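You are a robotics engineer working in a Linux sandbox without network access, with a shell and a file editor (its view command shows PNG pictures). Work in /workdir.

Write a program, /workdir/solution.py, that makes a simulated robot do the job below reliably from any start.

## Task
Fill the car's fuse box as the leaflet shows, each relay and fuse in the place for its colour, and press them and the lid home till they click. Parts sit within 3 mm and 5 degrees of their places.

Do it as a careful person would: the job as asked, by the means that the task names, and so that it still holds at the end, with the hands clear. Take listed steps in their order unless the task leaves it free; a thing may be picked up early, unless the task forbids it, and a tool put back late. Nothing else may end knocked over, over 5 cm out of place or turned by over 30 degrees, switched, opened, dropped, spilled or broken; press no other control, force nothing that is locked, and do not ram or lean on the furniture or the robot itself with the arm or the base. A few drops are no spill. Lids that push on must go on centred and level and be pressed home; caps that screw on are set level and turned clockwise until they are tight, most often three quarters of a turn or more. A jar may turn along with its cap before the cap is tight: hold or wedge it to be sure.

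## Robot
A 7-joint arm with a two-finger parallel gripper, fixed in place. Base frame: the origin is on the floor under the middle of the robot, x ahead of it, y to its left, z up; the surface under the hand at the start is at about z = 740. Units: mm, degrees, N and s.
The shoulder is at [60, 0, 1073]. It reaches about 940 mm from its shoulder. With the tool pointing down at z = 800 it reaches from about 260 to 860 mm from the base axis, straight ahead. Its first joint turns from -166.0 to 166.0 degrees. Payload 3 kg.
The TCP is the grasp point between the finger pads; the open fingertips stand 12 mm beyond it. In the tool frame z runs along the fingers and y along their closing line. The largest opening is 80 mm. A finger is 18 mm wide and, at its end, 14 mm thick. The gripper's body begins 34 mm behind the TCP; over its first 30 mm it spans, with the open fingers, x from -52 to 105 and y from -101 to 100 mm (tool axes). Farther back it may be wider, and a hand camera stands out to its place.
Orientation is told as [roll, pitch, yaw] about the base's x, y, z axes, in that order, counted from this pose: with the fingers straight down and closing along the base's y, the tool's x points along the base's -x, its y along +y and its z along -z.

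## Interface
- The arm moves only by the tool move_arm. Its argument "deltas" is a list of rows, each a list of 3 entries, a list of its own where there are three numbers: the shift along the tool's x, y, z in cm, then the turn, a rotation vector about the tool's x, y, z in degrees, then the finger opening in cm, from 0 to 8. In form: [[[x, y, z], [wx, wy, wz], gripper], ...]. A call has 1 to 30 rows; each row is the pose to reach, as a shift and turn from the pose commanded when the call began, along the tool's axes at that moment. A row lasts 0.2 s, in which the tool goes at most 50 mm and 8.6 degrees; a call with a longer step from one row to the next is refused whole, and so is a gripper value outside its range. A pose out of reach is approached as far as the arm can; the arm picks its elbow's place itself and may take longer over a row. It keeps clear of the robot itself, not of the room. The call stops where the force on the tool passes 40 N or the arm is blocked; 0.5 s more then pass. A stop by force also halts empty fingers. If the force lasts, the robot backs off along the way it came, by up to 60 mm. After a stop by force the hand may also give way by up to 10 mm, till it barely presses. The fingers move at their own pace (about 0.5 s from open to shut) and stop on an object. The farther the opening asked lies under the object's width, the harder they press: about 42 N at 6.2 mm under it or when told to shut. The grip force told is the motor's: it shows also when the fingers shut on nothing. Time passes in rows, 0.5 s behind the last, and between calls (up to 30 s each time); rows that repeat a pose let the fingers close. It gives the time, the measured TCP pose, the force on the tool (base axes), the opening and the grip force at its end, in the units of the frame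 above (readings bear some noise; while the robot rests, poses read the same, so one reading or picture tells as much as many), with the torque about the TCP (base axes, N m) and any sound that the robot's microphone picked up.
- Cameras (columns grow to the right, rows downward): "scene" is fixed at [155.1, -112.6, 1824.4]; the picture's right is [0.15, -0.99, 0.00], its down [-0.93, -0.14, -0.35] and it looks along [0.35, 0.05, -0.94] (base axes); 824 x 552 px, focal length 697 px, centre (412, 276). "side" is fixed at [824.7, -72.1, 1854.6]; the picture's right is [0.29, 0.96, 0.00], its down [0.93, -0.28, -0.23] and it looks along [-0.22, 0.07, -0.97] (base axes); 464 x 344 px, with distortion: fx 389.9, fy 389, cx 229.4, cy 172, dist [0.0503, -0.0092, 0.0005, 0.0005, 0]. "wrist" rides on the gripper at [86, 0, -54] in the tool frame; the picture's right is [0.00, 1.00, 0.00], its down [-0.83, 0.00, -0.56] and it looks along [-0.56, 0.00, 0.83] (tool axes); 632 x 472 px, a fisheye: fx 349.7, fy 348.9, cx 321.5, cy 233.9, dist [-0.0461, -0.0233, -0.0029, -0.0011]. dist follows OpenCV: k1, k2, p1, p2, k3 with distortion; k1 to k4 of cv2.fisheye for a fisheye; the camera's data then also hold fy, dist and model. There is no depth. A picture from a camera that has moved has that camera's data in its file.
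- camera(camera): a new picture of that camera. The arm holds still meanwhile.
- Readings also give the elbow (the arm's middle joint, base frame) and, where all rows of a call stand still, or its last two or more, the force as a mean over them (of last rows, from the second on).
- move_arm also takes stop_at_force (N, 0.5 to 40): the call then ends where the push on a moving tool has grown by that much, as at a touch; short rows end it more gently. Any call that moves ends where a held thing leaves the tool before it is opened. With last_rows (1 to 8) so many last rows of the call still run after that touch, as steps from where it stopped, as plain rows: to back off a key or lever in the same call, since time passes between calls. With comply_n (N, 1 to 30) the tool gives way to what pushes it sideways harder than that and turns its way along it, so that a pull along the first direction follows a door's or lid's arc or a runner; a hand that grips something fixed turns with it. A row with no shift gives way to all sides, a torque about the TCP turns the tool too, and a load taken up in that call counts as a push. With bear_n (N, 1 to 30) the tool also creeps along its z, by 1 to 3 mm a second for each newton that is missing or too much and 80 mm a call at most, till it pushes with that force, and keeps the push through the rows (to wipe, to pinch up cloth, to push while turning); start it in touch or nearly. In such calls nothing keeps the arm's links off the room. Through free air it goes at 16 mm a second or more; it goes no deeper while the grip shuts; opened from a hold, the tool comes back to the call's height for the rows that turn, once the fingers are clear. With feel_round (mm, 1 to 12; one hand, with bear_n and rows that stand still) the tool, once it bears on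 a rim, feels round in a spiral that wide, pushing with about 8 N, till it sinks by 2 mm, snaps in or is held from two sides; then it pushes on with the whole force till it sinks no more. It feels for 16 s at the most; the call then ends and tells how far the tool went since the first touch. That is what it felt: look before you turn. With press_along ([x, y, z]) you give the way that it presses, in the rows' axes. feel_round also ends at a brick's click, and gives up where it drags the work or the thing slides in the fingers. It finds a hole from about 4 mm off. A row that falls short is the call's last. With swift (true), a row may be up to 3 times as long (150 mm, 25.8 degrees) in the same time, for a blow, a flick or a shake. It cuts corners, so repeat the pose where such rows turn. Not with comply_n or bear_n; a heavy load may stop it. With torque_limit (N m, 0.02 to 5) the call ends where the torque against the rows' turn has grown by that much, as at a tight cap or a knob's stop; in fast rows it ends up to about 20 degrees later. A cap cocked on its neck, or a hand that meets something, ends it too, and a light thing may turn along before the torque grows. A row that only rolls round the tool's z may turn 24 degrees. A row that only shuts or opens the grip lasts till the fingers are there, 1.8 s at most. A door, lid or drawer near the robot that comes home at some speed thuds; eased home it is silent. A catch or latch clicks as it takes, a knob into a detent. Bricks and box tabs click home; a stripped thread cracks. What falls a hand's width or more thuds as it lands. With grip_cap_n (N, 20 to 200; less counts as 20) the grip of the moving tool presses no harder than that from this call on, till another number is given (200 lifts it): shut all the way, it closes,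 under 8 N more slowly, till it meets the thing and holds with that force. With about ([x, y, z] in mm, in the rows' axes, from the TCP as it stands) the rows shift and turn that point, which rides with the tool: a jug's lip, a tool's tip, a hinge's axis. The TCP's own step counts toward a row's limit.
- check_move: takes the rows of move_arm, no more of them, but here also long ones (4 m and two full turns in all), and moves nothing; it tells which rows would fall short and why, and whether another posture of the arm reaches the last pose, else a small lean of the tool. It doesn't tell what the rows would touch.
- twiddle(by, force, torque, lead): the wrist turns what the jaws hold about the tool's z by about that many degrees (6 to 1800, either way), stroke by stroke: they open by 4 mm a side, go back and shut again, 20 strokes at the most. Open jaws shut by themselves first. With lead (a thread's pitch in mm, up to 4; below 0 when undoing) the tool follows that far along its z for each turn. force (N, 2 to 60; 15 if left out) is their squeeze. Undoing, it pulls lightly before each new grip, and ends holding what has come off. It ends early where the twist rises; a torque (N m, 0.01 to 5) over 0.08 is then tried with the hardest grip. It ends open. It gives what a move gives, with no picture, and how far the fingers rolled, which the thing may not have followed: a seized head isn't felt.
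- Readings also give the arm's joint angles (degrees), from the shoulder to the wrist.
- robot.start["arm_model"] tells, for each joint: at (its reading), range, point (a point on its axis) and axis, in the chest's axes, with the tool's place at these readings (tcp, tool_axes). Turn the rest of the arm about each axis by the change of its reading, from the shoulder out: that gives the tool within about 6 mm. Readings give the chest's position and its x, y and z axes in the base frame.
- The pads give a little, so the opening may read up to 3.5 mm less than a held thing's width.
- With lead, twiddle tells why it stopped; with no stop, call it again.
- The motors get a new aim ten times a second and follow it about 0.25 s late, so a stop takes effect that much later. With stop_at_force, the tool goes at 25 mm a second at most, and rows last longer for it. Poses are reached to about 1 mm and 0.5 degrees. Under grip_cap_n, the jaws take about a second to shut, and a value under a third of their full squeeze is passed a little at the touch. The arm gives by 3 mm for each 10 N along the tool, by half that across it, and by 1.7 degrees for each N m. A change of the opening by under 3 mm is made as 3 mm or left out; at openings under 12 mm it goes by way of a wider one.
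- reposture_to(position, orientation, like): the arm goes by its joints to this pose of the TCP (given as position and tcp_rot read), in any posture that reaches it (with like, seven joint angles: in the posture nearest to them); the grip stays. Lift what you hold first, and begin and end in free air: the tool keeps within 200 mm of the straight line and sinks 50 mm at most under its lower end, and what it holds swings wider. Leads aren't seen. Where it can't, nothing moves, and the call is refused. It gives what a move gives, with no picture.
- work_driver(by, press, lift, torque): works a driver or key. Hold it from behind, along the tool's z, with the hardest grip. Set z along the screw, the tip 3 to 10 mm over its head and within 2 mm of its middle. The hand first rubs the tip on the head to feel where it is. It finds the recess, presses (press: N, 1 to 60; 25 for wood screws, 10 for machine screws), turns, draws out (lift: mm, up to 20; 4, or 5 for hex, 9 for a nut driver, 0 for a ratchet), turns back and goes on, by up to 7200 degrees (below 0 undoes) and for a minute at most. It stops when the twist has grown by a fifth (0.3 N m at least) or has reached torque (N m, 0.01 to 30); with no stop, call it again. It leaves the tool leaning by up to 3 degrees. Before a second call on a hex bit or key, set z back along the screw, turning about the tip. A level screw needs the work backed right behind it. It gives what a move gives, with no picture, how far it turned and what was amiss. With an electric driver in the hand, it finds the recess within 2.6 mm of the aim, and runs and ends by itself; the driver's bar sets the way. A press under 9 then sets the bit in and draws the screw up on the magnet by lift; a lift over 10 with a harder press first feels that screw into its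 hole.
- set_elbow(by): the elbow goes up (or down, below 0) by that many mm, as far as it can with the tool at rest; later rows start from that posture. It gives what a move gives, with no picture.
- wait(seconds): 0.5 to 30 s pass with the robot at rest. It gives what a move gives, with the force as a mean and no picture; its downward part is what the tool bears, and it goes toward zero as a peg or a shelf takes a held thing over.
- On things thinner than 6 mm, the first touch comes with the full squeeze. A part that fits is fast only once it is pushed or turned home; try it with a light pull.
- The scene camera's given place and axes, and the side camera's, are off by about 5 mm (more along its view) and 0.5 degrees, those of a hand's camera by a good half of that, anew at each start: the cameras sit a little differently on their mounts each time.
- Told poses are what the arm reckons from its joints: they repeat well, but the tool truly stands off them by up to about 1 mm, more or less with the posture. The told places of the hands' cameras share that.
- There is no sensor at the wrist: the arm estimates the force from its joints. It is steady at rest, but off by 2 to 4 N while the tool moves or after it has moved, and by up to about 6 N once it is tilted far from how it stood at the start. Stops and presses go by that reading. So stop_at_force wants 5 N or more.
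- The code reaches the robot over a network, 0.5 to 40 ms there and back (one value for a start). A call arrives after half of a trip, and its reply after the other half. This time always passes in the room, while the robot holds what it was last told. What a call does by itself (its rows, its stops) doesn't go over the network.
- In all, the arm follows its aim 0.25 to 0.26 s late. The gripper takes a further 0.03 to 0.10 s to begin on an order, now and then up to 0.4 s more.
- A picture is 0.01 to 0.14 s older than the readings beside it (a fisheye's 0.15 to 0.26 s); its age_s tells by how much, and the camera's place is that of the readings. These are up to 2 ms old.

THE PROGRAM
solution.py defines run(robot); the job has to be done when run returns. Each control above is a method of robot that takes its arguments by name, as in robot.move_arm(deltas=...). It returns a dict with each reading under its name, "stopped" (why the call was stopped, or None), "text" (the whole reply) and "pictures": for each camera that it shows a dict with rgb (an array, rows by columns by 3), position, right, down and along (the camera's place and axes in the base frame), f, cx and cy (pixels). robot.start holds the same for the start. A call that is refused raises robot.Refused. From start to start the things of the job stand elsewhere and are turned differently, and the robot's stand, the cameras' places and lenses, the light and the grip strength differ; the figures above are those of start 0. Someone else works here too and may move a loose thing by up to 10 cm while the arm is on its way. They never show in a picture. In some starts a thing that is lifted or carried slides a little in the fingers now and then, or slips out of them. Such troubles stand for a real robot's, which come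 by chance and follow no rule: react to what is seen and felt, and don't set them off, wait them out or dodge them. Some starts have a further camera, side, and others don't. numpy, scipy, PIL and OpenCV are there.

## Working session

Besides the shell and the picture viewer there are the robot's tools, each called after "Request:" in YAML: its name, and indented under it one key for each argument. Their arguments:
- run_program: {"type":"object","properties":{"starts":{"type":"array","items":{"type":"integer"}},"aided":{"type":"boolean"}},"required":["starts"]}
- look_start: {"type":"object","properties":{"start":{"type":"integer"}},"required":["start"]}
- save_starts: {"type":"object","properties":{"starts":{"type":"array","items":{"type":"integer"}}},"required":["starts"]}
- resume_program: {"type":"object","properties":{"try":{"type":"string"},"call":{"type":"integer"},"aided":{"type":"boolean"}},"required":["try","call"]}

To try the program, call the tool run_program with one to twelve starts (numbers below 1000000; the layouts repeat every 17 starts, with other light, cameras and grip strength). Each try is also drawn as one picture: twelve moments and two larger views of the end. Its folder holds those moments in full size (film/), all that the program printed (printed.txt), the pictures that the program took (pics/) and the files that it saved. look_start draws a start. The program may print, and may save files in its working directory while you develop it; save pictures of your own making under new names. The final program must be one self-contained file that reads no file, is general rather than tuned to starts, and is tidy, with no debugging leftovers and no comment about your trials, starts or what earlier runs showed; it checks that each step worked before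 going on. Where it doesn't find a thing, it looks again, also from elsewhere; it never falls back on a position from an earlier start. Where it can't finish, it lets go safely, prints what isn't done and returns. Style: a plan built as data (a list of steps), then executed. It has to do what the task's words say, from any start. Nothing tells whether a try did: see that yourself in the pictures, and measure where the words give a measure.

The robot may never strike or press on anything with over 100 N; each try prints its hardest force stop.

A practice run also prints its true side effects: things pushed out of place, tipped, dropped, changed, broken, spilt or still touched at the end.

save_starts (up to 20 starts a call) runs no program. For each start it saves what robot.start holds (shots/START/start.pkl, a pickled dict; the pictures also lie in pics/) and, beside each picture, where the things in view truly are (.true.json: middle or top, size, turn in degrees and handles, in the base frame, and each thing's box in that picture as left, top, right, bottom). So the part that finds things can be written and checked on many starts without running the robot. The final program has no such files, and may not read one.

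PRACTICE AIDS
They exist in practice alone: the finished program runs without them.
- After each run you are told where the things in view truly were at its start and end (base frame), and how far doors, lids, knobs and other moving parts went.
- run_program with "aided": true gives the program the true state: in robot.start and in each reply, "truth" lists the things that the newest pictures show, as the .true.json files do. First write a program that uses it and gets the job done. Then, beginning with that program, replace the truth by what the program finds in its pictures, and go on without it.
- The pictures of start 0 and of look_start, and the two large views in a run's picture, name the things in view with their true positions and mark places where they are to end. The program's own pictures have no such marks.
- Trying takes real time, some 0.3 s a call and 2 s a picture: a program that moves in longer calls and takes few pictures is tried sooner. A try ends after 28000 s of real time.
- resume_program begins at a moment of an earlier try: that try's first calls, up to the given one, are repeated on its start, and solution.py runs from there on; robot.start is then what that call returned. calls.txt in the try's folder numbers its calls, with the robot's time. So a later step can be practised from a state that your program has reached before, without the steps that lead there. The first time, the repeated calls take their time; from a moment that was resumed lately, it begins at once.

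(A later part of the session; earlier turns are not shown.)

```bash
cd /workdir; sed -n 1640,2020p solution.py
```

```text
    @contextmanager
    def trying(self, hand):
        """Shun this pose of the hand from now on if the moves with it go wrong."""
        try:
            yield
        except Setback:
            self.failures.append(hand)
            raise

    def travel(self, goal, relief=None):
        """Swing over to the goal, as high above the things and as far from the walls as need be."""
        arm = self.arm
        path = sweep(arm.aim, goal)
        if self.around is not None:
            relief = relief or self.relief()
            gaps = self.around.wall_gaps(relief.bulk(path, arm.width, self.load()))
            for outward, gap in zip(self.around.outward, gaps.T):
                path = path.shifted(-ramp(np.maximum(0, self.berth + 14 - gap), 14)[:, None] * outward)
            lack = np.maximum(0, self.berth - relief.room(relief.bulk(path, arm.width, self.load())))
            path = path.shifted((ramp(path.p[:, 2] + lack, 14) - path.p[:, 2])[:, None] * UP)
        path = within_reach(path)
        poses = straight(arm.aim, path[0], 18) if norm(path.p[0] - arm.aim.p) > 0.5 else []
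        for k in range(1, len(path.p)):
            poses += straight(path[k - 1], path[k], 46)
        if norm(path.p[-1] - goal.p) > 0.1:
            poses += straight(path[-1], goal, 12)
        arm.raise_elbow()
        try:
            with self.trying(goal):
                self.move(poses)
        except Setback:
            self.berth = min(self.berth + 12, 50)
            raise
        arm.raise_elbow()

    def look(self):
        self.move([self.arm.aim])
        view = View(self.arm.robot.camera(camera="wrist")["pictures"]["wrist"], self.arm.pose, self.arm.width)
        view.camera = view.told @ self.mount
        return view

    def look_down(self, place, yaw):
        """A picture from high above with this place of the table near its middle."""
        goal = within_reach(Pose(np.append((place - 50 * level(yaw))[:2], 1030.0), hand_turn(yaw)))
        if self.arm.aim.p[2] < 1000 and self.around is None:
            self.move(straight(self.arm.aim, within_reach(Pose(np.append(self.arm.aim.p[:2], 1030.0), self.arm.aim.R))))
        if self.around is not None:
            goal = goal.shifted(-np.maximum(0, 40 - self.around.wall_gaps(Relief.body(goal))) @ self.around.outward)
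        self.travel(goal)
        return self.look()

    def look_close(self, target, hands, height=170.0):
        """A picture of the target from nearby, from another side than these hands see it from."""
        relief = self.relief()
        goal = plan_view(target, self.arm.aim, relief, self.arm.width, self.load(), self.standing,
                         [hand.apply(CAMERA_ON_HAND) for hand in hands], height, self.failures)
        if goal is None:
            return self.look_down(target, azimuth(target))
        self.travel(goal, relief)
        return self.look()

    def first_bearing(self):
        """The direction in which to look for the box."""
        if "box" in self.things:
            return azimuth(self.box.pose.p)
        bearing = azimuth(self.arm.aim.p)
        views = [View(self.arm.robot.camera(camera="scene")["pictures"]["scene"])]
        pose, quality = search_shape(BOX, views, SHOULDER + 450 * level(bearing), 560)
        return azimuth(pose.p) if quality > 0.4 else bearing

    def find_things(self, views, middle):
        """The box and the stands, as far as the pictures show them."""
        found = {}
        for name, shape, needed in FIXTURES:
            pose, quality = search_shape(shape, views, middle, 600, list(found.values()))
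            if name in self.things and (pose is None or norm(pose.p - self.things[name].pose.p) > 140):
                near = search_shape(shape, views, self.things[name].pose.p, 140, list(found.values()))
                pose, quality = near if near[1] + 0.25 > quality else (pose, quality)
            if quality > needed:
                found[name] = Thing(name, shape, pose)
        return found

    def find_lid(self, views, fixtures, needed):
        """The lid if it stands level anywhere, or leans on something near its last place."""
        around = Surroundings(views, self.wood, fixtures)
        fits = [search_shape(LID, views, fixtures[0].pose.p, 650, fixtures, self.wood, around)]
        if fits[0][1] < 0.45 and "lid" in self.things:
            for _ in range(3):
                views.append(self.look_close(self.lid.pose.p, [view.hand for view in views[-2:]], 280.0))
            fits.append(search_leaning_lid(self.lid.pose, views, fixtures, Relief(around, fixtures)))
        pose, quality = max(fits, key=lambda fit: fit[1])
        return Thing("lid", LID, pose) if quality > needed else None

    def survey(self):
        """Look over the whole table afresh."""
        if self.held is None:
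            self.arm.grip(80)
        bearing, aside = self.first_bearing(), next(self.asides)
        rounds = [[SHOULDER + r * level(bearing + swing) for swing in swings] for r, swings in SURVEY]
        views, found = [], {}

        def look_round():
            places = sorted(rounds.pop(0), key=azimuth, reverse=bool(azimuth(self.arm.aim.p) > bearing))
            views.extend([self.look_down(place, azimuth(place) + aside) for place in places])

        while rounds and len(found) < len(FIXTURES):
            look_round()
            found = self.find_things(views, SHOULDER + 580 * level(bearing))
        if "box" not in found:
            raise Missing("the box is nowhere to be seen")
        fixtures, middle = list(found.values()), found["box"].pose.p
        stands = sorted((thing.pose.p for thing in fixtures[1:]), key=lambda place: norm(place - self.arm.aim.p))
        for place, swings in zip(stands, ((-55, 10, 75, 140), (140, 75, 10, -55))):
            views += [self.look_down(place, azimuth(place) + swing + aside / 2) for swing in swings]
        self.mount = fit_mount(fixtures, views, self.mount)
        box = found["box"]
        ways_round = [flat_pose(*box.pose.p[:2], box.pose.yaw + flip) for flip in (0, 180)]
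        box.pose, _ = max((fit_shape(BOX, pose, views, ON_TABLE) for pose in ways_round), key=lambda fit: fit[1])
        self.mount = fit_mount(fixtures, views, self.mount, (2.5, 1.8, 1.2))
        self.wood = wood_colour(views, middle)
        while not (lid := self.find_lid(views, fixtures, 0.45 if rounds else 0.3)):
            if not rounds:
                raise Missing("the lid is nowhere to be seen")
            look_round()
        self.things = {**found, "lid": lid}
        self.around = Surroundings(views, self.wood, self.standing)
        for part in self.loose:
            part.pose, part.score = None, 0.0
        self.search(self.loose, views, middle, 620)
        if missing := [part for part in self.loose if part.score < CREDIBLE]:
            while rounds:
                look_round()
            for thing in 2 * self.standing:
                views.append(self.look_close(thing.pose.p + 50 * UP, [view.hand for view in views], 200.0))
            self.search(missing, views, middle, 620)

    def search(self, wanted, views, middle, radius):
        """Find these parts in the pictures, and look closer at those that stay in doubt."""
        for closer in (True, True, False):
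            known = [part for part in self.parts if part.pose is not None and part not in wanted + [self.held]]
            for part in wanted:
                part.pose, part.score = None, 0.0
            find_parts(wanted, known, views, middle, radius, self.wood, self.supports, self.around, self.barren)
            wanted = [part for part in wanted if part.score < SURE]
            doubted = [part.pose.p for part in wanted if part.pose is not None]
            if not closer or not doubted:
                break
            for place in doubted:
                views.append(self.look_close(place, [view.hand for view in views]))

    def check_things(self, views, place):
        """Follow small shifts of the things near this place; a setback if one has gone."""
        for thing in self.standing:
            if norm((thing.pose.p - place)[:2]) < 230:
                others = [other for other in self.standing if other is not thing]
                matches = [match_edges(thing.shape, thing.pose, view, 1, others) for view in views]
                seen = sum(len(match.index) for match in matches if match)
                if seen > 60:
                    pose, quality = fit_shape(thing.shape, thing.pose, views, ON_TABLE, (4, 2, 1.2), others)
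                    if quality < 0.24:
                        raise Moved(f"the {thing.name} is not where it was")
                    thing.pose = pose

    def stand_has_risen(self, part, rise):
        """Whether a stand that was under the part fits a new picture better so risen than in its place."""
        outline = part.pose.apply(part.kind.corners)
        for thing in self.standing:
            if thing is not self.lid and ground(outline, [thing]).max() > TABLE:
                views = [self.look()]
                _, in_place = fit_shape(thing.shape, thing.pose, views, ON_TABLE, (4, 2, 1.2))
                _, risen = fit_shape(thing.shape, thing.pose.shifted(rise), views, ANYHOW, (8, 5, 3, 2, 1.2))
                if risen > in_place + 0.12:
                    return True
        return False

    def measure(self, part, views):
        """Fit the part anew in close pictures; False if they do not show it where it was."""
        search = PartSearch(part.kind, part.colour, part.pose.p, views, self.wood, self.supports)
        pose, quality = search.track(part.pose)
        if quality < 0.45:
            return False
        part.pose = pose
        return True

    def hunt(self, part):
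        """Look for a part round the place where it last was."""
        place, views = part.pose.p, []
        for _ in range(4):
            views.append(self.look_close(place, [view.hand for view in views], 260.0))
        self.check_things(views, place)
        self.search([part], views, place, 190)
        if part.score < CREDIBLE:
            self.barren.append((part.name, place))
            raise Moved(f"the {part.name} is not near its last place")

    def locate(self, part, views):
        """Bring the part and its neighbours up to date with close pictures; a setback if it has gone."""
        place = part.pose.p
        self.check_things(views, place)
        if not self.measure(part, views):
            self.hunt(part)
            if norm(part.pose.p - place) > 5:
                raise Setback(f"the {part.name} was not where it had been")
        for other in self.loose:
            if other is not part and other.pose is not None and norm(other.pose.p - place) < 60:
                self.measure(other, views)

    def fit_held(self, view):
        """The held thing's pose in the fingers, and how much better it fits than the pose known so far."""
        seen = copy(view)
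        seen.camera = view.hand.inverse() @ view.camera
        seen.clear = np.ones_like(view.clear)
        fingers = Thing("hand", Shape(hand_blocks(view.opening + 1.5), step=40), Pose(np.zeros(3), np.eye(3)))
        item, known = self.held, self.in_hand
        freedom = np.array([1.0, 0.5, 1.0, 1.0, 3.0, 1.0])
        if item is self.lid:
            guesses = [known.shifted(-slide * view.hand.R[2]) for slide in (0, -3.5, 3.5, 7, 10.5)]
            fits = [fit_shape(LID, guess, [seen], freedom, (4, 3, 2, 1.2), [fingers]) for guess in guesses]
            pose, _ = max(fits, key=lambda fit: fit[1] - 0.006 * norm(fit[0].p - known.p))
            return pose, 0.0
        patch, ray = Patch(seen, known.p, item.colour, self.wood, []), unit(known.p - seen.camera.p)
        depth, across, y, tilt = choices(depth=np.arange(-6, 10.1, 2), across=np.arange(-10, 10.1, 0.7),
                                         y=np.arange(-1.5, 1.6, 0.5), tilt=np.arange(-32, 33, 4))
        trials = Pose(known.p + np.stack([depth, y, across], axis=1) @ [ray, [0, 1, 0], np.cross(ray, [0, 1, 0])],
                      turn("y", tilt) @ known.R)
        scores = patch.score(item.kind, trials, 0) / item.kind.outline - 0.006 * np.abs(across) - 0.002 * np.abs(tilt)
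        groups = [(depth == 0) & (np.abs(across) < 1.5) & (tilt == 0)] + [depth == value for value in np.unique(depth)]
        fits = [fit_shape(item.shape, trials[np.argmax(scores - ~group)], [seen], freedom, (1.2, 0.8), [fingers])
                for group in groups]
        merits = [quality - 0.012 * norm(pose.p - known.p) - 0.003 * norm(turn_between(known.R, pose.R))
                  for pose, quality in fits]
        best = int(np.argmax(merits))
        return fits[best][0], merits[best] - merits[0]

    def has_slid(self, view):
        """Whether the held part has clearly left its known pose; depth alone is too uncertain to count."""
        pose, gain = self.fit_held(view)
        across = norm(np.cross(pose.p - self.in_hand.p, unit(self.in_hand.p - CAMERA_ON_HAND)))
        return gain > 0.1 and (across > 1.2 or norm(turn_between(self.in_hand.R, pose.R)) > 4)

    def measure_held(self):
        view = self.look()
        self.in_hand, _ = self.fit_held(view)
        self.held.pose = view.hand @ self.in_hand
        return view

    def inspect(self, hand):
        """Measure the held part against the bare table, close to this pose of the hand."""
        relief = self.relief()
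        self.travel(plan_backdrop(hand, self.in_hand.p, relief, self.arm.width, self.load()) or hand, relief)
        self.measure_held()

    def sight_box(self, view):
        """The box's pose as this one picture shows it, so that the camera's own errors cancel."""
        self.check_things([view], self.box.pose.p)
        hiding = list(self.seated) + [self.held] * (self.held is not None)
        pose, _ = fit_shape(BOX, self.box.pose, [view], np.array([2, 2, 2, 0.3, 0.3, 1]), (2, 1.2, 0.8), hiding)
        return pose


# ---------------------------------------------------------------- the job

# Rounded edges make a held part seem farther from the camera than it is (mm), and the pockets'
# inner edges make the box seem shifted toward the row that the camera is over (per mm off its middle).
PART_BIAS, POCKET_BIAS = 0.8, 0.02


def squeezed(item, pose, width):
    """Where a thing comes to lie in the tool frame as the fingers close on it down to this width."""
    body = corners(*HANDLE) if item.name == "lid" else item.kind.corners
    axis = np.argmax(np.abs(pose.R[1]))
    askew = np.cross(pose.R[:, axis] * np.sign(pose.R[1, axis]), [0, 1, 0])
    turns = spin(np.outer(np.linspace(1, 0, 21), np.degrees(np.arcsin(norm(askew))) * unit(askew))) @ pose.R
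    spans = turns[:, 1] @ body.T
    k = np.argmin(np.abs(np.ptp(spans, axis=1) - width - 0.8) + 0.02 * np.arange(21))
    middle = pose.apply(body.mean(axis=0)) if item.name == "lid" else pose.p
    place = middle - turns[k] @ pose.inverse().apply(middle)
    place[1] = -(spans[k].max() + spans[k].min()) / 2
    return Pose(place, turns[k])


class Job:
    """The moves that handle things. Each step is called again until it says that it is done."""

    def __init__(self, robot, parts):
        self.arm = Arm(robot)
        self.scene = Scene(self.arm, parts)
        self.in_work = None
        self.stale = True

    # ---- small moves

    def study(self, target, plan, height=170.0):
        """Two pictures of a target: one from aside, then one between the open fingers over the planned grasp."""
        scene = self.scene
        self.arm.grip(56)
        if plan is None:
            first = scene.look_close(target, [], height)
            return [first, scene.look_close(target, [first.hand], height)]
        above = within_reach(plan.hand.shifted(50 * upward(plan.hand.R)).backed(25))
        first = scene.look_close(target, [above], height)
        with scene.trying(plan.hand):
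            scene.travel(above)
        return [first, scene.look()]

    def line_up(self, goal):
        if norm(goal.p - self.arm.aim.p) > 70 or norm(turn_between(self.arm.aim.R, goal.R)) > 10:
            self.scene.travel(goal)
        else:
            self.scene.move(straight(self.arm.aim, goal, 15))
        self.arm.settle(goal)

    def ease(self, goal):
        """Come gently onto the goal; gives how far above it the hand met something.

        The force is only an estimate, so a touch counts once it has been felt twice at the same height."""
        arm, short = self.arm, np.inf
        aim = Pose(goal.p + arm.aim.p - arm.pose.p, arm.aim.R @ arm.pose.R.T @ goal.R)
        for force in (8, 9, 10, 11):
            if arm.line(aim, 2.0, stop_at_force=force):
                return 0.0
            if self.scene.held is not None and arm.width < 5:
                raise Setback(f"the {self.scene.held.name} has slipped out")
            before, short = short, max(0.01, arm.pose.p[2] - goal.p[2])
            if before - short < 2 or short < 1:
                break
        return short

    def lower(self, goal, distance=30.0):
        self.line_up(goal.shifted(distance * upward(goal.R)))
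        return self.ease(goal)

    def rise(self, distance=35.0):
        aim = self.arm.aim
        self.scene.move(straight(aim, within_reach(aim.shifted(distance * upward(aim.R))), 8))

    def close_on(self, item, opening, force):
        arm, scene = self.arm, self.scene
        arm.grip(0, force)
        if arm.width < 5:
            arm.grip(opening)
            if item is scene.lid:
                raise Moved("the fingers missed the lid")
            item.lost = True
            scene.barren.append((item.name, item.pose.p))
            raise Setback(f"the fingers missed the {item.name}")
        scene.held, scene.in_hand = item, squeezed(item, arm.pose.inverse() @ item.pose, arm.width)

    def lift(self, item, opening):
        """Rise with the held thing; a part that stood outside the slots goes back down if its stand comes along."""
        arm, scene = self.arm, self.scene
        start = arm.pose
        self.rise()
        astray = item is not scene.lid and abs(item.pose.R[2, 2]) > 0.5 and not at_slot(item, scene.standing)
        if astray and scene.stand_has_risen(item, arm.pose.p - start.p):
            self.ease(start)
            self.let_go(opening)
            raise Setback(f"the {item.name} is stuck in its stand")

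    def take(self, item, grasp):
        """Close the hand on a part or the lid and lift it."""
        self.arm.grip(grasp.opening)
        with self.scene.trying(grasp.hand):
            short = self.lower(grasp.hand)
            if short > 2.5:
                raise Setback(f"the hand met something beside the {item.name}")
            self.close_on(item, grasp.opening, grasp.force)
            self.lift(item, grasp.opening)

    def let_go(self, opening):
        scene = self.scene
        scene.held.pose = self.arm.pose @ scene.in_hand
        scene.held = None
        self.arm.grip(opening)
        self.rise()

    def bottomed(self):
        """Whether it is the fingertips that bear on the box rather than the held part."""
        tips = Relief.fingers(self.arm.pose, self.arm.width)
        return self.scene.held is not self.scene.lid and tips[:, 2].min() < BOX_TOP + 1.0
```

```bash
cd /workdir; sed -n 2020,2371p solution.py
```

```text
    def regrip(self):
        """Take a part that stands in its pocket a little higher."""
        arm, scene = self.arm, self.scene
        arm.line(Pose(arm.pose.p + 0.5 * UP, arm.aim.R), 2.0)
        place = arm.pose @ scene.in_hand
        arm.grip(arm.width + 7)
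        arm.line(arm.aim.shifted(3 * UP), 1.5)
        arm.grip(0)
        scene.in_hand = arm.pose.inverse() @ place

    def press(self, home, lead_in):
        """Push the held thing down to its home, working it round if it catches; True once it has clicked."""
        arm, start = self.arm, self.arm.aim
        if self.ease(home.shifted(lead_in * UP)) > 0.5:
            self.scene.move(straight(arm.aim, start, 6))
            return False
        arm.settle(home.shifted(lead_in * UP))
        heard, idle = len(arm.sounds), arm.force[2]
        down = -(UP + 0.2 * level(azimuth(home.p)))

        def clicked():
            return any("snap" in sound or "click" in sound for sound in arm.sounds[heard:])

        def hopeful():
            return not clicked() and arm.width > 5 and norm((arm.pose.p - home.p)[:2]) < 3.0

        def push(limit):
            while hopeful() and (force := arm.force[2] - idle) < limit and arm.aim.p[2] > home.p[2] - 19:
                way = down if force > 4 else 0.2 * (home.p - arm.pose.p) * [1, 1, 0] - UP
                step = np.clip(0.3 * (limit + 3 - force), 1.2, 2.4) * way
                if not arm.line(arm.aim.shifted(step), 1.2):
                    break

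        push(23)
        for radius, limit in ((1.5, 28), (2.8, 32)):
            if hopeful() and self.bottomed():
                self.regrip()
                push(23)
            if hopeful():
                middle = arm.aim.shifted(-4.5 * down)
                arm.follow([middle] + [middle.shifted(radius * level(angle)) for angle in range(0, 391, 30)] + [middle])
                push(limit)
        if clicked():
            arm.line(arm.aim.shifted(1.5 * down), 1.0)
        arm.line(Pose(arm.pose.p + 0.5 * UP, arm.aim.R), 2.0)
        if not clicked():
            self.scene.move(straight(arm.aim, start, 4))
        return clicked()

    def put_down(self):
        """Set the held part down on the bare table, however it lies in the fingers."""
        arm, scene = self.arm, self.scene
        hand = plan_free_spot(arm.aim.p, scene.relief(), arm.width + 14, scene.failures)
        if hand is None:
            raise Moved("there is no free place on the table")
        scene.travel(hand.shifted(55 * UP))
        self.lower(hand, 45)
        self.let_go(arm.width + 14)

    def recover(self):
        """After a setback: get clear, and note whether the held thing has been lost."""
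        arm, scene = self.arm, self.scene
        if scene.held is not None:
            arm.grip(0, arm.squeeze)
        if scene.held is not None and arm.width < 5:
            item, scene.held = scene.held, None
            item.pose = arm.pose @ scene.in_hand
            if item is scene.lid:
                self.stale = True
            else:
                item.pose = Pose(np.append(item.pose.p[:2], ground(item.pose.p, scene.supports) + 8), item.pose.R)
                item.slips += 1
                item.lost = True
        if arm.aim.p[2] < 900:
            arm.line(within_reach(arm.aim.shifted(35 * upward(arm.aim.R))), 8)
        if scene.held is None:
            arm.grip(max(arm.opening, 50))

    # ---- parts

    def seats(self, kind, pocket):
        """The two ways round in which a part sits in a pocket, in the box's frame."""
        return [Pose(np.array([*pocket, kind.seat - TABLE]), turn("z", yaw)) for yaw in (0, 180)]

    def plan_for(self, part, pocket):
        """The best next move for a loose part: take it by the head, lift it anyhow or drag it."""
        relief = self.scene.relief(without=part)
        if pry := plan_pry(part, relief, self.scene.standing):
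            return pry
        seats = [self.scene.box.pose @ seat for seat in self.seats(part.kind, pocket)]
        head = plan_head_grasp(part, relief, seats, self.scene.failures)
        if head and head.cost < 3.0:
            return head
        lift = plan_lift(part, relief, self.scene.failures)
        drag = None if lift and lift.cost < 1.5 or part.drags > 5 else plan_drag(part, relief, self.scene.failures)
        plans = [replace(plan, cost=plan.cost + extra)
                 for plan, extra in ((head, -2.0), (lift, 0.0), (drag, 0.4 + 1.5 * part.drags)) if plan]
        return min(plans, key=lambda plan: plan.cost, default=None)

    def pick(self, part, pocket):
        scene = self.scene
        if part.lost:
            scene.hunt(part)
        scene.locate(part, self.study(part.pose.p, self.plan_for(part, pocket)))
        plan = self.plan_for(part, pocket)
        if plan is None:
            raise Stuck(f"there is no way to get at the {part.name}")
        {Grasp: self.take, Drag: self.drag, Pry: self.pry}[type(plan)](part, plan)

    def drag(self, part, plan):
        arm = self.arm
        arm.grip(0)
        self.scene.failures.append(plan.hand)
        part.drags += 1
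        short = self.lower(plan.hand.shifted(-11 * UP))
        if 0 < short < 17:
            start = arm.aim.shifted(-3 * UP)
            arm.line(start, 1.0)
            sink = max(0.0, part.pose.p[2] - part.kind.half[0] - TABLE) if abs(part.pose.R[2, 0]) > 0.7 else 0.0
            arm.line(start.shifted(plan.shift - min(sink, 4) * UP), 2.2, stop_at_force=14)
            part.pose = part.pose.shifted(0.9 * (arm.pose.p - start.p) * [1, 1, 0])
        self.rise()
        arm.grip(50)

    def pry(self, part, plan):
        """Lever a jammed part up, slowly so that it does not slide in the pads; keep it if it comes free."""
        arm = self.arm
        arm.grip(plan.opening)
        short = self.lower(plan.hand.shifted(-9 * UP))
        if abs(short - 9) > 3:
            raise Setback(f"the fingertips did not land beside the {part.name}")
        start = arm.aim.shifted(-5.5 * UP)
        self.close_on(part, plan.opening, FIRM)
        arm.line(start, 2.0)
        fulcrum, idle = plan.fulcrum + start.p - plan.hand.p, arm.torque
        rocked = arm.follow([start.rocked(fulcrum, share * plan.rock) for share in np.linspace(0, 1, 76)])
        if rocked and plan.depth < 8 and abs(dot(arm.torque - idle, unit(plan.rock))) < 0.52:
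            return self.lift(part, plan.opening)
        start, back = Pose(arm.pose.p, arm.aim.R), arm.aim.R @ turn_between(arm.aim.R, start.R)
        arm.follow([start.rocked(start.p - 22 * UP, share * back) for share in np.linspace(0, 1, 27)])
        self.let_go(plan.opening)

    def lay(self, part):
        """Set the held part down on the lid, from where the hand can take it by the head."""
        arm, scene = self.arm, self.scene

        def plan():
            relief, rests = scene.relief(), scene.lid.pose @ berths(part.kind)
            costs = berth_costs(rests, relief, scene.failures)
            return plan_lay(part.kind, scene.in_hand, arm.width, rests, costs, relief)

        if release := plan():
            scene.travel(release.hand.shifted(45 * UP))
            scene.check_things([scene.measure_held()], scene.lid.pose.p)
            release = plan()
        if release is None:
            return self.put_down()
        self.lower(release.hand, 16)
        self.let_go(release.opening)

    def insert(self, part, pocket):
        """Push the held part into its pocket, or lay it down if the hand holds it the wrong way for that."""
        arm, scene = self.arm, self.scene
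        seats = self.seats(part.kind, pocket)
        clear = BOX_TOP + 7 - (part.kind.seat - part.kind.tip)
        offset = 0.8 * level(137.0 * part.misses) * (part.misses > 1)

        def way_in():
            homes = [scene.box.pose @ seat for seat in seats]
            return plan_seating(part.kind, scene.in_hand, arm.width, homes, scene.relief())

        def home(box):
            seat = box @ seats[way]
            hand = Pose(seat.p, turn("z", seat.yaw)) @ scene.in_hand.inverse()
            return hand.shifted(-PART_BIAS * level(hand.yaw) - POCKET_BIAS * pocket[1] * box.R[:, 1] + offset)

        if abs(np.ptp(scene.in_hand.apply(part.kind.corners)[:, 1]) - arm.width - 1) > 4:
            return self.put_down()
        if (way := way_in()) is not None:
            scene.inspect(home(scene.box.pose).shifted((clear + 25) * UP))
        if (way := way_in()) is None:
            return self.lay(part)
        scene.travel(home(scene.box.pose).shifted((clear + 12) * UP))
        self.line_up(home(scene.box.pose).shifted(clear * UP))
        view = scene.look()
        goal = home(scene.sight_box(view))
        if scene.has_slid(view):
            raise Setback(f"the {part.name} has slid in the fingers")
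        self.line_up(goal.shifted(clear * UP))
        if not self.press(goal, 12.0):
            part.misses += 1
            if part.misses % 2 == 0:
                self.put_down()
            raise Setback(f"the {part.name} did not click")
        self.let_go(arm.width + 8)
        scene.seated[part] = seats[way]

    # ---- the steps

    def fit(self, kind, colour, pocket):
        scene = self.scene
        if scene.held is not None:
            self.insert(scene.held, pocket)
        else:
            if self.in_work is None or self.in_work.pose is None:
                found = [part for part in scene.loose if (part.kind, part.colour) == (kind, colour) and part.pose]
                if not found:
                    raise Missing(f"no {colour} {kind.name} is to be seen")
                self.in_work = min(found, key=lambda part: getattr(self.plan_for(part, pocket), "cost", np.inf))
            self.pick(self.in_work, pocket)
        if self.in_work in scene.seated:
            self.in_work = None
            return True
        return False

    def take_lid(self):
        scene = self.scene

        def plan():
            grasp = plan_lid_grasp(scene.lid, scene.relief(), scene.failures)
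            if grasp is None:
                raise Missing("the lid's handle is out of reach")
            return grasp

        views = self.study(scene.lid.pose.apply(LID_HEIGHT * UP), plan(), 200.0)
        scene.check_things(views, scene.lid.pose.p)
        scene.lid.pose, quality = fit_shape(LID, scene.lid.pose, views, ANYHOW, (3, 2, 1.2))
        if quality < 0.24:
            raise Moved("the lid is not where it was")
        self.take(scene.lid, plan())

    def park_lid(self):
        scene = self.scene
        if scene.held is None:
            self.take_lid()

        def plan():
            parts = [part for part in scene.loose if part.pose]
            hand = plan_station(scene.box, parts, scene.relief(), scene.in_hand, scene.failures)
            if hand is None:
                raise Moved("there is no free place for the lid")
            return hand

        scene.measure_held()
        hand = plan()
        station = hand @ scene.in_hand
        scene.travel(hand.shifted(30 * UP))
        scene.measure_held()
        hand = station @ scene.in_hand.inverse()
        short = self.lower(hand.shifted(-3 * UP), 20)
        if short > 8:
            scene.failures.append(hand)
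            raise Setback("the lid met something where it was to stand")
        self.let_go(30)
        scene.lid.pose = flat_pose(*scene.lid.pose.p[:2], scene.lid.pose.yaw)
        return True

    def close_lid(self):
        arm, scene = self.arm, self.scene
        if scene.held is None:
            self.take_lid()
        box = scene.box.pose
        for attempt in range(5):
            lids = stack([flat_pose(*box.p[:2], box.yaw + flip, box.p[2] + LID_SEAT) for flip in (0, 180)])
            homes = lids @ scene.in_hand.inverse()
            home = homes[np.argmin(strain(homes) + 0.001 * np.abs(posture(homes).angles[:, 4]))]
            above = home.shifted(48 * UP)
            settled = attempt and norm(above.p - arm.pose.p) < 2.5 and norm(turn_between(arm.pose.R, above.R)) < 1.5
            if not attempt:
                scene.travel(above.shifted(10 * UP))
            self.line_up(above)
            if settled:
                break
            box = scene.sight_box(scene.measure_held())
        if not self.press(home, 10.0):
            raise Setback("the lid did not click")
        self.let_go(30)
        return True

    def withdraw(self):
        self.arm.grip(80)
        self.rise(120)
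        return True

    def empty_hand(self):
        if self.scene.held is not None:
            self.park_lid() if self.scene.held is self.scene.lid else self.put_down()
        return True

    def carry_out(self, step):
        """Work at a step through its setbacks; gives what stood in its way, or None once it is done."""
        self.in_work, setbacks, in_a_row = self.scene.held, [], 0
        for part in self.scene.loose:
            part.drags = 0
        for _ in range(40):
            try:
                if self.stale:
                    if self.scene.held is not None and self.scene.held is self.scene.lid:
                        self.park_lid()
                    self.scene.survey()
                    self.stale = False
                if step.action(self, *step.arguments):
                    return None
                in_a_row = 0
            except (Setback, self.arm.robot.Refused, ValueError) as setback:
                setbacks.append(setback)
                in_a_row += 1
                self.stale |= isinstance(setback, Moved) or in_a_row % 4 == 0
                self.recover()
                if len(setbacks) > 12 or sum(isinstance(other, Stuck) for other in setbacks) > 1:
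                    return str(setback)
        return "the moves made no headway"


@dataclass(frozen=True)
class Step:
    """One step of the plan; those of the same stage may be taken in any order."""
    stage: int
    title: str
    action: object
    arguments: tuple = ()


RELAYS = ["white", "black", "blue", "black", "green"]
FUSES = ["blue", "orange", "yellow", "green", "yellow", "red", "green", "orange"]
FILLING = ([(RELAY, colour, pocket) for colour, pocket in zip(RELAYS, RELAY_POCKETS)]
           + [(FUSE, colour, pocket) for colour, pocket in zip(FUSES, FUSE_POCKETS)])
PLAN = ([Step(0, "stand the lid on the table as a rest", Job.park_lid)]
        + [Step(1 if kind is RELAY else 2, f"press the {colour} {kind.name} home", Job.fit, (kind, colour, pocket))
           for kind, colour, pocket in FILLING]
        + [Step(3, "press the lid home", Job.close_lid), Step(4, "take the hand away", Job.withdraw)])
GIVING_UP = [Step(0, "set down what the hand holds", Job.empty_hand), PLAN[-1]]


def run(robot):
    """Go through the plan; a step that fails is put off once to the end of its stage."""
    job = Job(robot, [Part(kind, colour) for kind, colour, _ in FILLING])
    todo, put_off = list(PLAN), set()
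    while todo:
        step = todo[0]
        trouble = job.carry_out(step)
        if trouble is None:
            todo.pop(0)
        elif any([job.carry_out(other) for other in GIVING_UP]) or step in put_off:
            print(f"Cannot {step.title}: {trouble}.")
            print("Not done: " + "; ".join(other.title for other in todo) + ".")
            return
        else:
            put_off.add(step)
            todo.sort(key=lambda other: (other.stage, other is step))
    print("Done.")
```

Request:
run_program:
  starts: [1017,1018,1019,1020,1021,1022,1023,1024,1025]

```text
start 1017: the program ran to its end; ended at 1368 s after 1062 calls; force stops 0; side effects: none; picture: runs/038_start1017/film.png
truly, at the start (base frame, mm): fuse box middle [401.0, -439.0, 765.0], turned -149.0 degrees; blue fuse middle [633.0, -279.0, 767.0], turned -135.0 degrees; orange fuse middle [641.0, -343.0, 748.0], turned -61.0 degrees; yellow fuse middle [607.0, -376.0, 744.0], turned -137.0 degrees; green fuse middle [474.0, -292.0, 749.0], turned 154.0 degrees; yellow fuse middle [533.0, -365.0, 744.0], turned -57.0 degrees; red fuse middle [704.0, -231.0, 748.0], turned 45.0 degrees; green fuse middle [692.0, -307.0, 744.0], turned 83.0 degrees; orange fuse middle [541.0, -200.0, 744.0], turned 129.0 degrees; white relay middle [109.0, -758.0, 752.0], turned -168.0 degrees; black relay middle [219.0, -475.0, 750.0], turned 168.0 degrees; blue relay middle [205.0, -580.0, 768.0], turned -135.0 degrees; black relay middle [63.0, -618.0, 750.0], turned -129.0 degrees; green relay middle [170.0, -615.0, 768.0], turned -135.0 degrees; clear lid middle [251.0, -697.0, 780.0], turned -135.0 degrees; fuse stand middle [597.0, -272.0, 751.0], turned -135.0 degrees
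truly, at the end (base frame, mm): fuse box middle [400.0, -439.0, 765.0], turned -149.0 degrees; blue fuse middle [451.0, -381.0, 789.0], turned -149.0 degrees; orange fuse middle [324.0, -456.0, 789.0], turned -149.0 degrees; yellow fuse middle [379.0, -424.0, 789.0], turned -149.0 degrees; green fuse middle [343.0, -445.0, 789.0], turned -149.0 degrees; yellow fuse middle [415.0, -402.0, 789.0], turned 31.0 degrees; red fuse middle [361.0, -434.0, 789.0], turned -149.0 degrees; green fuse middle [397.0, -413.0, 789.0], turned -149.0 degrees; orange fuse middle [433.0, -392.0, 789.0], turned -149.0 degrees; white relay middle [475.0, -432.0, 792.0], turned -149.0 degrees; black relay middle [387.0, -484.0, 793.0], turned -149.0 degrees; blue relay middle [416.0, -467.0, 793.0], turned -149.0 degrees; black relay middle [446.0, -449.0, 793.0], turned -149.0 degrees; green relay middle [358.0, -501.0, 793.0], turned -149.0 degrees; clear lid middle [400.0, -439.0, 804.0], turned -149.0 degrees; fuse box leaflet middle [621.0, -661.0, 873.0], turned -143.0 degrees
Done.

start 1018: the program ran to its end; ended at 1467 s after 1152 calls; force stops 0; side effects: none; picture: runs/038_start1018/film.png
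truly, at the start (base frame, mm): fuse box middle [556.0, 429.0, 765.0], turned 125.0 degrees; blue fuse middle [350.0, 633.0, 767.0], turned -45.0 degrees; orange fuse middle [402.0, 694.0, 744.0], turned -175.0 degrees; yellow fuse middle [438.0, 619.0, 744.0], turned -51.0 degrees; green fuse middle [225.0, 503.0, 744.0], turned -103.0 degrees; yellow fuse middle [308.0, 590.0, 767.0], turned -45.0 degrees; red fuse middle [360.0, 695.0, 749.0], turned -39.0 degrees; green fuse middle [455.0, 564.0, 749.0], turned -43.0 degrees; orange fuse middle [300.0, 519.0, 744.0], turned -145.0 degrees; white relay middle [683.0, 101.0, 752.0], turned -162.0 degrees; black relay middle [556.0, 229.0, 750.0], turned -170.0 degrees; blue relay middle [691.0, 285.0, 758.0], turned -111.0 degrees; black relay middle [769.0, 55.0, 754.0], turned -33.0 degrees; green relay middle [708.0, 203.0, 758.0], turned -158.0 degrees; clear lid middle [864.0, 234.0, 778.0], turned 54.0 degrees; fuse stand middle [343.0, 598.0, 751.0], turned -45.0 degrees
truly, at the end (base frame, mm): fuse box middle [556.0, 428.0, 765.0], turned 125.0 degrees; blue fuse middle [617.0, 381.0, 789.0], turned 125.0 degrees; orange fuse middle [533.0, 502.0, 789.0], turned -55.0 degrees; yellow fuse middle [569.0, 451.0, 789.0], turned -55.0 degrees; green fuse middle [581.0, 433.0, 789.0], turned 125.0 degrees; yellow fuse middle [593.0, 416.0, 789.0], turned 125.0 degrees; red fuse middle [557.0, 468.0, 789.0], turned -55.0 degrees; green fuse middle [546.0, 485.0, 789.0], turned -55.0 degrees; orange fuse middle [605.0, 399.0, 789.0], turned 125.0 degrees; white relay middle [568.0, 354.0, 793.0], turned 125.0 degrees; black relay middle [548.0, 382.0, 793.0], turned 125.0 degrees; blue relay middle [530.0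, 410.0, 792.0], turned -55.0 degrees; black relay middle [510.0, 438.0, 793.0], turned -55.0 degrees; green relay middle [491.0, 466.0, 792.0], turned -55.0 degrees; clear lid middle [556.0, 428.0, 804.0], turned 125.0 degrees; fuse box leaflet middle [651.0, 650.0, 873.0], turned -44.0 degrees
Done.

start 1019: the program ran to its end; ended at 1296 s after 1048 calls; force stops 0; side effects: none; picture: runs/038_start1019/film.png
truly, at the start (base frame, mm): fuse box middle [661.0, -35.0, 765.0], turned -173.0 degrees; blue fuse middle [747.0, 167.0, 744.0], turned 12.0 degrees; orange fuse middle [635.0, 160.0, 767.0], turned -90.0 degrees; yellow fuse middle [484.0, 144.0, 744.0], turned -101.0 degrees; green fuse middle [651.0, 285.0, 748.0], turned 89.0 degrees; yellow fuse middle [757.0, 94.0, 744.0], turned -53.0 degrees; red fuse middle [695.0, 240.0, 767.0], turned -90.0 degrees; green fuse middle [695.0, 160.0, 767.0], turned -90.0 degrees; orange fuse middle [692.0, 69.0, 745.0], turned -102.0 degrees; white relay middle [569.0, -503.0, 754.0], turned -130.0 degrees; black relay middle [609.0, -223.0, 753.0], turned 90.0 degrees; blue relay middle [605.0, -315.0, 768.0], turned -90.0 degrees; black relay middle [694.0, -504.0, 751.0], turned -46.0 degrees; green relay middle [605.0, -365.0, 768.0], turned -90.0 degrees; clear lid middle [720.0, -365.0, 780.0], turned -90.0 degrees
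truly, at the end (base frame, mm): fuse box middle [661.0, -35.0, 765.0], turned -173.0 degrees; blue fuse middle [731.0, -3.0, 789.0], turned -173.0 degrees; orange fuse middle [710.0, -5.0, 789.0], turned -173.0 degrees; yellow fuse middle [689.0, -8.0, 789.0], turned -173.0 degrees; green fuse middle [606.0, -18.0, 789.0], turned -173.0 degrees; yellow fuse middle [648.0, -13.0, 789.0], turned -173.0 degrees; red fuse middle [627.0, -15.0, 789.0], turned -173.0 degrees; green fuse middle [668.0, -10.0, 789.0], turned -173.0 degrees; orange fuse middle [585.0, -20.0, 789.0], turned -173.0 degrees; white relay middle [732.0, -59.0, 793.0], turned -173.0 degrees; black relay middle [699.0, -63.0, 793.0], turned -173.0 degrees; blue relay middle [665.0, -67.0, 793.0], turned -173.0 degrees; black relay middle [631.0, -71.0, 792.0], turned -173.0 degrees; green relay middle [597.0, -75.0, 793.0], turned -173.0 degrees; clear lid middle [661.0, -35.0, 804.0], turned -173.0 degrees; fuse stand middle [665.0, 182.0, 751.0], turned -89.0 degrees
Done.

start 1020: the program ran to its end; ended at 1332 s after 1020 calls; force stops 0; side effects: none; picture: runs/038_start1020/film.png
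truly, at the start (base frame, mm): fuse box middle [605.0, 20.0, 765.0], turned -90.0 degrees; blue fuse middle [695.0, 279.0, 748.0], turned -3.0 degrees; orange fuse middle [456.0, 261.0, 744.0], turned -33.0 degrees; yellow fuse middle [645.0, 220.0, 767.0], turned -90.0 degrees; green fuse middle [524.0, 241.0, 744.0], turned -141.0 degrees; yellow fuse middle [585.0, 300.0, 767.0], turned -90.0 degrees; red fuse middle [645.0, 340.0, 767.0], turned -90.0 degrees; green fuse middle [695.0, 383.0, 744.0], turned 170.0 degrees; orange fuse middle [459.0, 173.0, 744.0], turned 27.0 degrees; white relay middle [489.0, -332.0, 750.0], turned -16.0 degrees; black relay middle [555.0, -165.0, 768.0], turned -90.0 degrees; blue relay middle [733.0, -133.0, 756.0], turned 68.0 degrees; black relay middle [498.0, -380.0, 750.0], turned 162.0 degrees; green relay middle [555.0, -265.0, 768.0], turned -90.0 degrees; clear lid middle [713.0, -335.0, 777.0], turned -127.0 degrees; fuse stand middle [615.0, 280.0, 751.0], turned -90.0 degrees
truly, at the end (base frame, mm): fuse box middle [605.0, 20.0, 765.0], turned -90.0 degrees; blue fuse middle [581.0, 93.0, 789.0], turned -90.0 degrees; orange fuse middle [580.0, 72.0, 789.0], turned -90.0 degrees; yellow fuse middle [581.0, 51.0, 789.0], turned -90.0 degrees; green fuse middle [581.0, 30.0, 789.0], turned -90.0 degrees; yellow fuse middle [580.0, 9.0, 789.0], turned -90.0 degrees; red fuse middle [581.0, -12.0, 789.0], turned -90.0 degrees; green fuse middle [581.0, -33.0, 789.0], turned -90.0 degrees; orange fuse middle [580.0, -54.0, 789.0], turned -90.0 degrees; white relay middle [637.0, 88.0, 792.0], turned -90.0 degrees; black relay middle [637.0, 54.0, 792.0], turned -90.0 degrees; blue relay middle [637.0, 20.0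, 792.0], turned -90.0 degrees; black relay middle [637.0, -14.0, 793.0], turned -90.0 degrees; green relay middle [637.0, -48.0, 793.0], turned -90.0 degrees; clear lid middle [605.0, 20.0, 804.0], turned -90.0 degrees; fuse box leaflet middle [881.0, 18.0, 873.0], turned -94.0 degrees
Done.

start 1021: the program ran to its end; ended at 1366 s after 1103 calls; force stops 0; side effects: none; picture: runs/038_start1021/film.png
truly, at the start (base frame, mm): fuse box middle [491.0, 397.0, 765.0], turned 26.0 degrees; blue fuse middle [285.0, 506.0, 744.0], turned -170.0 degrees; orange fuse middle [215.0, 630.0, 744.0], turned -145.0 degrees; yellow fuse middle [370.0, 479.0, 747.0], turned -65.0 degrees; green fuse middle [279.0, 619.0, 767.0], turned -45.0 degrees; yellow fuse middle [364.0, 708.0, 744.0], turned 115.0 degrees; red fuse middle [473.0, 567.0, 744.0], turned -29.0 degrees; green fuse middle [411.0, 651.0, 744.0], turned -177.0 degrees; orange fuse middle [364.0, 534.0, 767.0], turned -45.0 degrees; white relay middle [734.0, 26.0, 750.0], turned -26.0 degrees; black relay middle [564.0, 232.0, 750.0], turned 94.0 degrees; blue relay middle [683.0, 345.0, 758.0], turned 136.0 degrees; black relay middle [674.0, 93.0, 750.0], turned 99.0 degrees; green relay middle [688.0, 175.0, 768.0], turned -44.0 degrees; clear lid middle [843.0, 243.0, 780.0], turned -150.0 degrees
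truly, at the end (base frame, mm): fuse box middle [491.0, 397.0, 765.0], turned 26.0 degrees; blue fuse middle [436.0, 343.0, 789.0], turned 26.0 degrees; orange fuse middle [568.0, 407.0, 789.0], turned 26.0 degrees; yellow fuse middle [474.0, 361.0, 789.0], turned 26.0 degrees; green fuse middle [493.0, 371.0, 789.0], turned 26.0 degrees; yellow fuse middle [511.0, 380.0, 789.0], turned 26.0 degrees; red fuse middle [530.0, 389.0, 789.0], turned 26.0 degrees; green fuse middle [549.0, 399.0, 789.0], turned 26.0 degrees; orange fuse middle [455.0, 352.0, 789.0], turned 26.0 degrees; white relay middle [416.0, 395.0, 793.0], turned 26.0 degrees; black relay middle [508.0, 440.0, 793.0], turned 26.0 degrees; blue relay middle [477.0, 426.0, 792.0], turned 26.0 degrees; black relay middle [447.0, 410.0, 793.0], turned 26.0 degrees; green relay middle [538.0, 455.0, 793.0], turned 26.0 degrees; clear lid middle [491.0, 397.0, 804.0], turned -154.0 degrees; fuse stand middle [343.0, 597.0, 751.0], turned -45.0 degrees
Done.

start 1022: the program ran to its end; ended at 1176 s after 933 calls; force stops 0; side effects: none; picture: runs/038_start1022/film.png
truly, at the start (base frame, mm): fuse box middle [578.0, 398.0, 765.0], turned 41.0 degrees; blue fuse middle [395.0, 679.0, 767.0], turned -46.0 degrees; orange fuse middle [380.0, 608.0, 767.0], turned -46.0 degrees; yellow fuse middle [451.0, 621.0, 767.0], turned -46.0 degrees; green fuse middle [324.0, 666.0, 767.0], turned -46.0 degrees; yellow fuse middle [338.0, 741.0, 748.0], turned 132.0 degrees; red fuse middle [421.0, 725.0, 747.0], turned 8.0 degrees; green fuse middle [423.0, 650.0, 767.0], turned -46.0 degrees; orange fuse middle [481.0, 659.0, 747.0], turned 44.0 degrees; white relay middle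 [695.0, 109.0, 750.0], turned -78.0 degrees; black relay middle [594.0, 236.0, 750.0], turned 135.0 degrees; blue relay middle [698.0, 234.0, 768.0], turned -48.0 degrees; black relay middle [761.0, 50.0, 750.0], turned 108.0 degrees; green relay middle [732.0, 197.0, 768.0], turned -48.0 degrees; clear lid middle [817.0, 275.0, 780.0], turned -48.0 degrees
truly, at the end (base frame, mm): fuse box middle [578.0, 398.0, 765.0], turned 41.0 degrees; blue fuse middle [538.0, 331.0, 789.0], turned 41.0 degrees; orange fuse middle [554.0, 345.0, 789.0], turned 41.0 degrees; yellow fuse middle [569.0, 359.0, 789.0], turned 41.0 degrees; green fuse middle [585.0, 373.0, 789.0], turned 41.0 degrees; yellow fuse middle [601.0, 387.0, 789.0], turned 41.0 degrees; red fuse middle [617.0, 400.0, 789.0], turned 41.0 degrees; green fuse middle [633.0, 414.0, 789.0], turned 41.0 degrees; orange fuse middle [649.0, 428.0, 789.0], turned 41.0 degrees; white relay middle [505.0, 377.0, 792.0], turned 41.0 degrees; black relay middle [582.0, 444.0, 793.0], turned 41.0 degrees; blue relay middle [557.0, 422.0, 792.0], turned 41.0 degrees; black relay middle [531.0, 399.0, 793.0], turned 41.0 degrees; green relay middle [608.0, 466.0, 793.0], turned 41.0 degrees; clear lid middle [578.0, 398.0, 804.0], turned -139.0 degrees; fuse box leaflet middle [770.0, 634.0, 873.0], turned -52.0 degrees
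Done.

start 1023: the program ran to its end; ended at 1322 s after 1014 calls; force stops 0; side effects: none; picture: runs/038_start1023/film.png
truly, at the start (base frame, mm): fuse box middle [605.0, -130.0, 765.0], turned -90.0 degrees; blue fuse middle [533.0, 223.0, 744.0], turned -81.0 degrees; orange fuse middle [638.0, 24.0, 744.0], turned 80.0 degrees; yellow fuse middle [645.0, 70.0, 767.0], turned -90.0 degrees; green fuse middle [699.0, 46.0, 744.0], turned -113.0 degrees; yellow fuse middle [585.0, 150.0, 767.0], turned -90.0 degrees; red fuse middle [645.0, 190.0, 767.0], turned -90.0 degrees; green fuse middle [602.0, 242.0, 744.0], turned -41.0 degrees; orange fuse middle [532.0, 130.0, 744.0], turned -112.0 degrees; white relay middle [555.0, -465.0, 768.0], turned -90.0 degrees; black relay middle [546.0, -276.0, 750.0], turned -5.0 degrees; blue relay middle [663.0, -283.0, 756.0], turned 90.0 degrees; black relay middle [469.0, -498.0, 750.0], turned 165.0 degrees; green relay middle [555.0, -415.0, 768.0], turned -90.0 degrees; clear lid middle [691.0, -479.0, 780.0], turned -122.0 degrees; fuse stand middle [615.0, 130.0, 751.0], turned -90.0 degrees
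truly, at the end (base frame, mm): fuse box middle [605.0, -130.0, 765.0], turned -90.0 degrees; blue fuse middle [581.0, -56.0, 789.0], turned -90.0 degrees; orange fuse middle [581.0, -203.0, 789.0], turned -90.0 degrees; yellow fuse middle [581.0, -98.0, 789.0], turned -90.0 degrees; green fuse middle [581.0, -119.0, 789.0], turned -90.0 degrees; yellow fuse middle [581.0, -140.0, 789.0], turned -90.0 degrees; red fuse middle [581.0, -161.0, 789.0], turned -90.0 degrees; green fuse middle [581.0, -182.0, 789.0], turned -90.0 degrees; orange fuse middle [581.0, -77.0, 789.0], turned -90.0 degrees; white relay middle [637.0, -62.0, 792.0], turned -90.0 degrees; black relay middle [637.0, -164.0, 793.0], turned -90.0 degrees; blue relay middle [637.0, -130.0, 793.0], turned -90.0 degrees; black relay middle [637.0, -96.0, 792.0], turned -90.0 degrees; green relay middle [637.0, -198.0, 793.0], turned -90.0 degrees; clear lid middle [605.0, -130.0, 804.0], turned 90.0 degrees; fuse box leaflet middle [894.0, -125.0, 873.0], turned -97.0 degrees
Done.

start 1024: the program ran to its end; ended at 1595 s after 1189 calls; force stops 1, the hardest at 40 N; side effects: none; picture: runs/038_start1024/film.png
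truly, at the start (base frame, mm): fuse box middle [459.0, 528.0, 765.0], turned -117.0 degrees; blue fuse middle [315.0, 739.0, 767.0], turned -45.0 degrees; orange fuse middle [238.0, 661.0, 747.0], turned -146.0 degrees; yellow fuse middle [406.0, 716.0, 747.0], turned -141.0 degrees; green fuse middle [376.0, 766.0, 744.0], turned -176.0 degrees; yellow fuse middle [231.0, 774.0, 749.0], turned 143.0 degrees; red fuse middle [197.0, 683.0, 744.0], turned 19.0 degrees; green fuse middle [338.0, 611.0, 768.0], turned -135.0 degrees; orange fuse middle [381.0, 634.0, 749.0], turned -45.0 degrees; white relay middle [752.0, 238.0, 758.0], turned -40.0 degrees; black relay middle [555.0, 378.0, 750.0], turned 29.0 degrees; blue relay middle [647.0, 457.0, 756.0], turned 135.0 degrees; black relay middle [728.0, 151.0, 750.0], turned 142.0 degrees; green relay middle [651.0, 276.0, 768.0], turned -45.0 degrees; clear lid middle [812.0, 354.0, 779.0], turned 160.0 degrees; relay stand middle [704.0, 329.0, 750.0], turned -45.0 degrees
truly, at the end (base frame, mm): fuse box middle [459.0, 528.0, 765.0], turned -117.0 degrees; blue fuse middle [471.0, 605.0, 789.0], turned -117.0 degrees; orange fuse middle [462.0, 586.0, 789.0], turned -117.0 degrees; yellow fuse middle [433.0, 530.0, 789.0], turned 63.0 degrees; green fuse middle [442.0, 549.0, 789.0], turned -117.0 degrees; yellow fuse middle [452.0, 567.0, 789.0], turned -117.0 degrees; red fuse middle [423.0, 511.0, 789.0], turned -117.0 degrees; green fuse middle [414.0, 493.0, 789.0], turned -117.0 degrees; orange fuse middle [404.0, 474.0, 789.0], turned -117.0 degrees; white relay middle [519.0, 574.0, 793.0], turned -117.0 degrees; black relay middle [472.0, 484.0, 792.0], turned -117.0 degrees; blue relay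 middle [488.0, 514.0, 793.0], turned -117.0 degrees; black relay middle [503.0, 544.0, 792.0], turned -117.0 degrees; green relay middle [457.0, 453.0, 793.0], turned 63.0 degrees; clear lid middle [459.0, 528.0, 804.0], turned 63.0 degrees; fuse stand middle [309.0, 708.0, 751.0], turned -47.0 degrees
Done.

start 1025: the program ran to its end; ended at 1367 s after 1083 calls; force stops 0; side effects: none; picture: runs/038_start1025/film.png
truly, at the start (base frame, mm): fuse box middle [414.0, 513.0, 765.0], turned -45.0 degrees; blue fuse middle [179.0, 791.0, 747.0], turned 135.0 degrees; orange fuse middle [315.0, 765.0, 744.0], turned 52.0 degrees; yellow fuse middle [215.0, 822.0, 751.0], turned 154.0 degrees; green fuse middle [201.0, 630.0, 747.0], turned -137.0 degrees; yellow fuse middle [202.0, 697.0, 767.0], turned -45.0 degrees; red fuse middle [216.0, 767.0, 767.0], turned -45.0 degrees; green fuse middle [355.0, 716.0, 744.0], turned 175.0 degrees; orange fuse middle [103.0, 541.0, 744.0], turned 113.0 degrees; white relay middle [722.0, 230.0, 756.0], turned -56.0 degrees; black relay middle [466.0, 324.0, 750.0], turned 127.0 degrees; blue relay middle [542.0, 413.0, 758.0], turned 128.0 degrees; black relay middle [605.0, 184.0, 754.0], turned -135.0 degrees; green relay middle [580.0, 276.0, 768.0], turned -45.0 degrees; clear lid middle [661.0, 357.0, 780.0], turned -45.0 degrees; relay stand middle [633.0, 329.0, 750.0], turned -45.0 degrees
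truly, at the end (base frame, mm): fuse box middle [414.0, 512.0, 765.0], turned -45.0 degrees; blue fuse middle [345.0, 548.0, 789.0], turned -45.0 degrees; orange fuse middle [449.0, 443.0, 789.0], turned -45.0 degrees; yellow fuse middle [404.0, 488.0, 789.0], turned -45.0 degrees; green fuse middle [389.0, 503.0, 789.0], turned -45.0 degrees; yellow fuse middle [374.0, 518.0, 789.0], turned -45.0 degrees; red fuse middle [419.0, 473.0, 789.0], turned -45.0 degrees; green fuse middle [434.0, 458.0, 789.0], turned -45.0 degrees; orange fuse middle [360.0, 533.0, 789.0], turned -45.0 degrees; white relay middle [388.0, 583.0, 792.0], turned -45.0 degrees; black relay middle [461.0, 511.0, 793.0], turned -45.0 degrees; blue relay middle [436.0, 535.0, 792.0], turned -45.0 degrees; black relay middle [412.0, 559.0, 792.0], turned -45.0 degrees; green relay middle [484.0, 487.0, 792.0], turned -45.0 degrees; clear lid middle [414.0, 512.0, 804.0], turned -45.0 degrees; fuse box leaflet middle [607.0, 719.0, 873.0], turned -35.0 degrees
Done.
```

```bash
cd /workdir; ls runs/038_start1024; ls runs/038_start1024/film; head -5 runs/038_start1024/calls.txt | cut -c1-300; grep -n -i "stop" runs/038_start1024/calls.txt | cut -c1-260 | grep -v "stop_at_force" | head -20
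```

```text
calls.txt
film
film.png
pics
printed.txt
solution.py
00_0s.png
01_55s.png
02_107s.png
03_155s.png
04_240s.png
05_369s.png
06_571s.png
07_748s.png
08_926s.png
09_1086s.png
10_1337s.png
11_1595s.png
1 1.0 s move_arm
2 1.0 s camera
3 2.8 s move_arm
4 3.5 s move_arm
5 3.6 s camera
```

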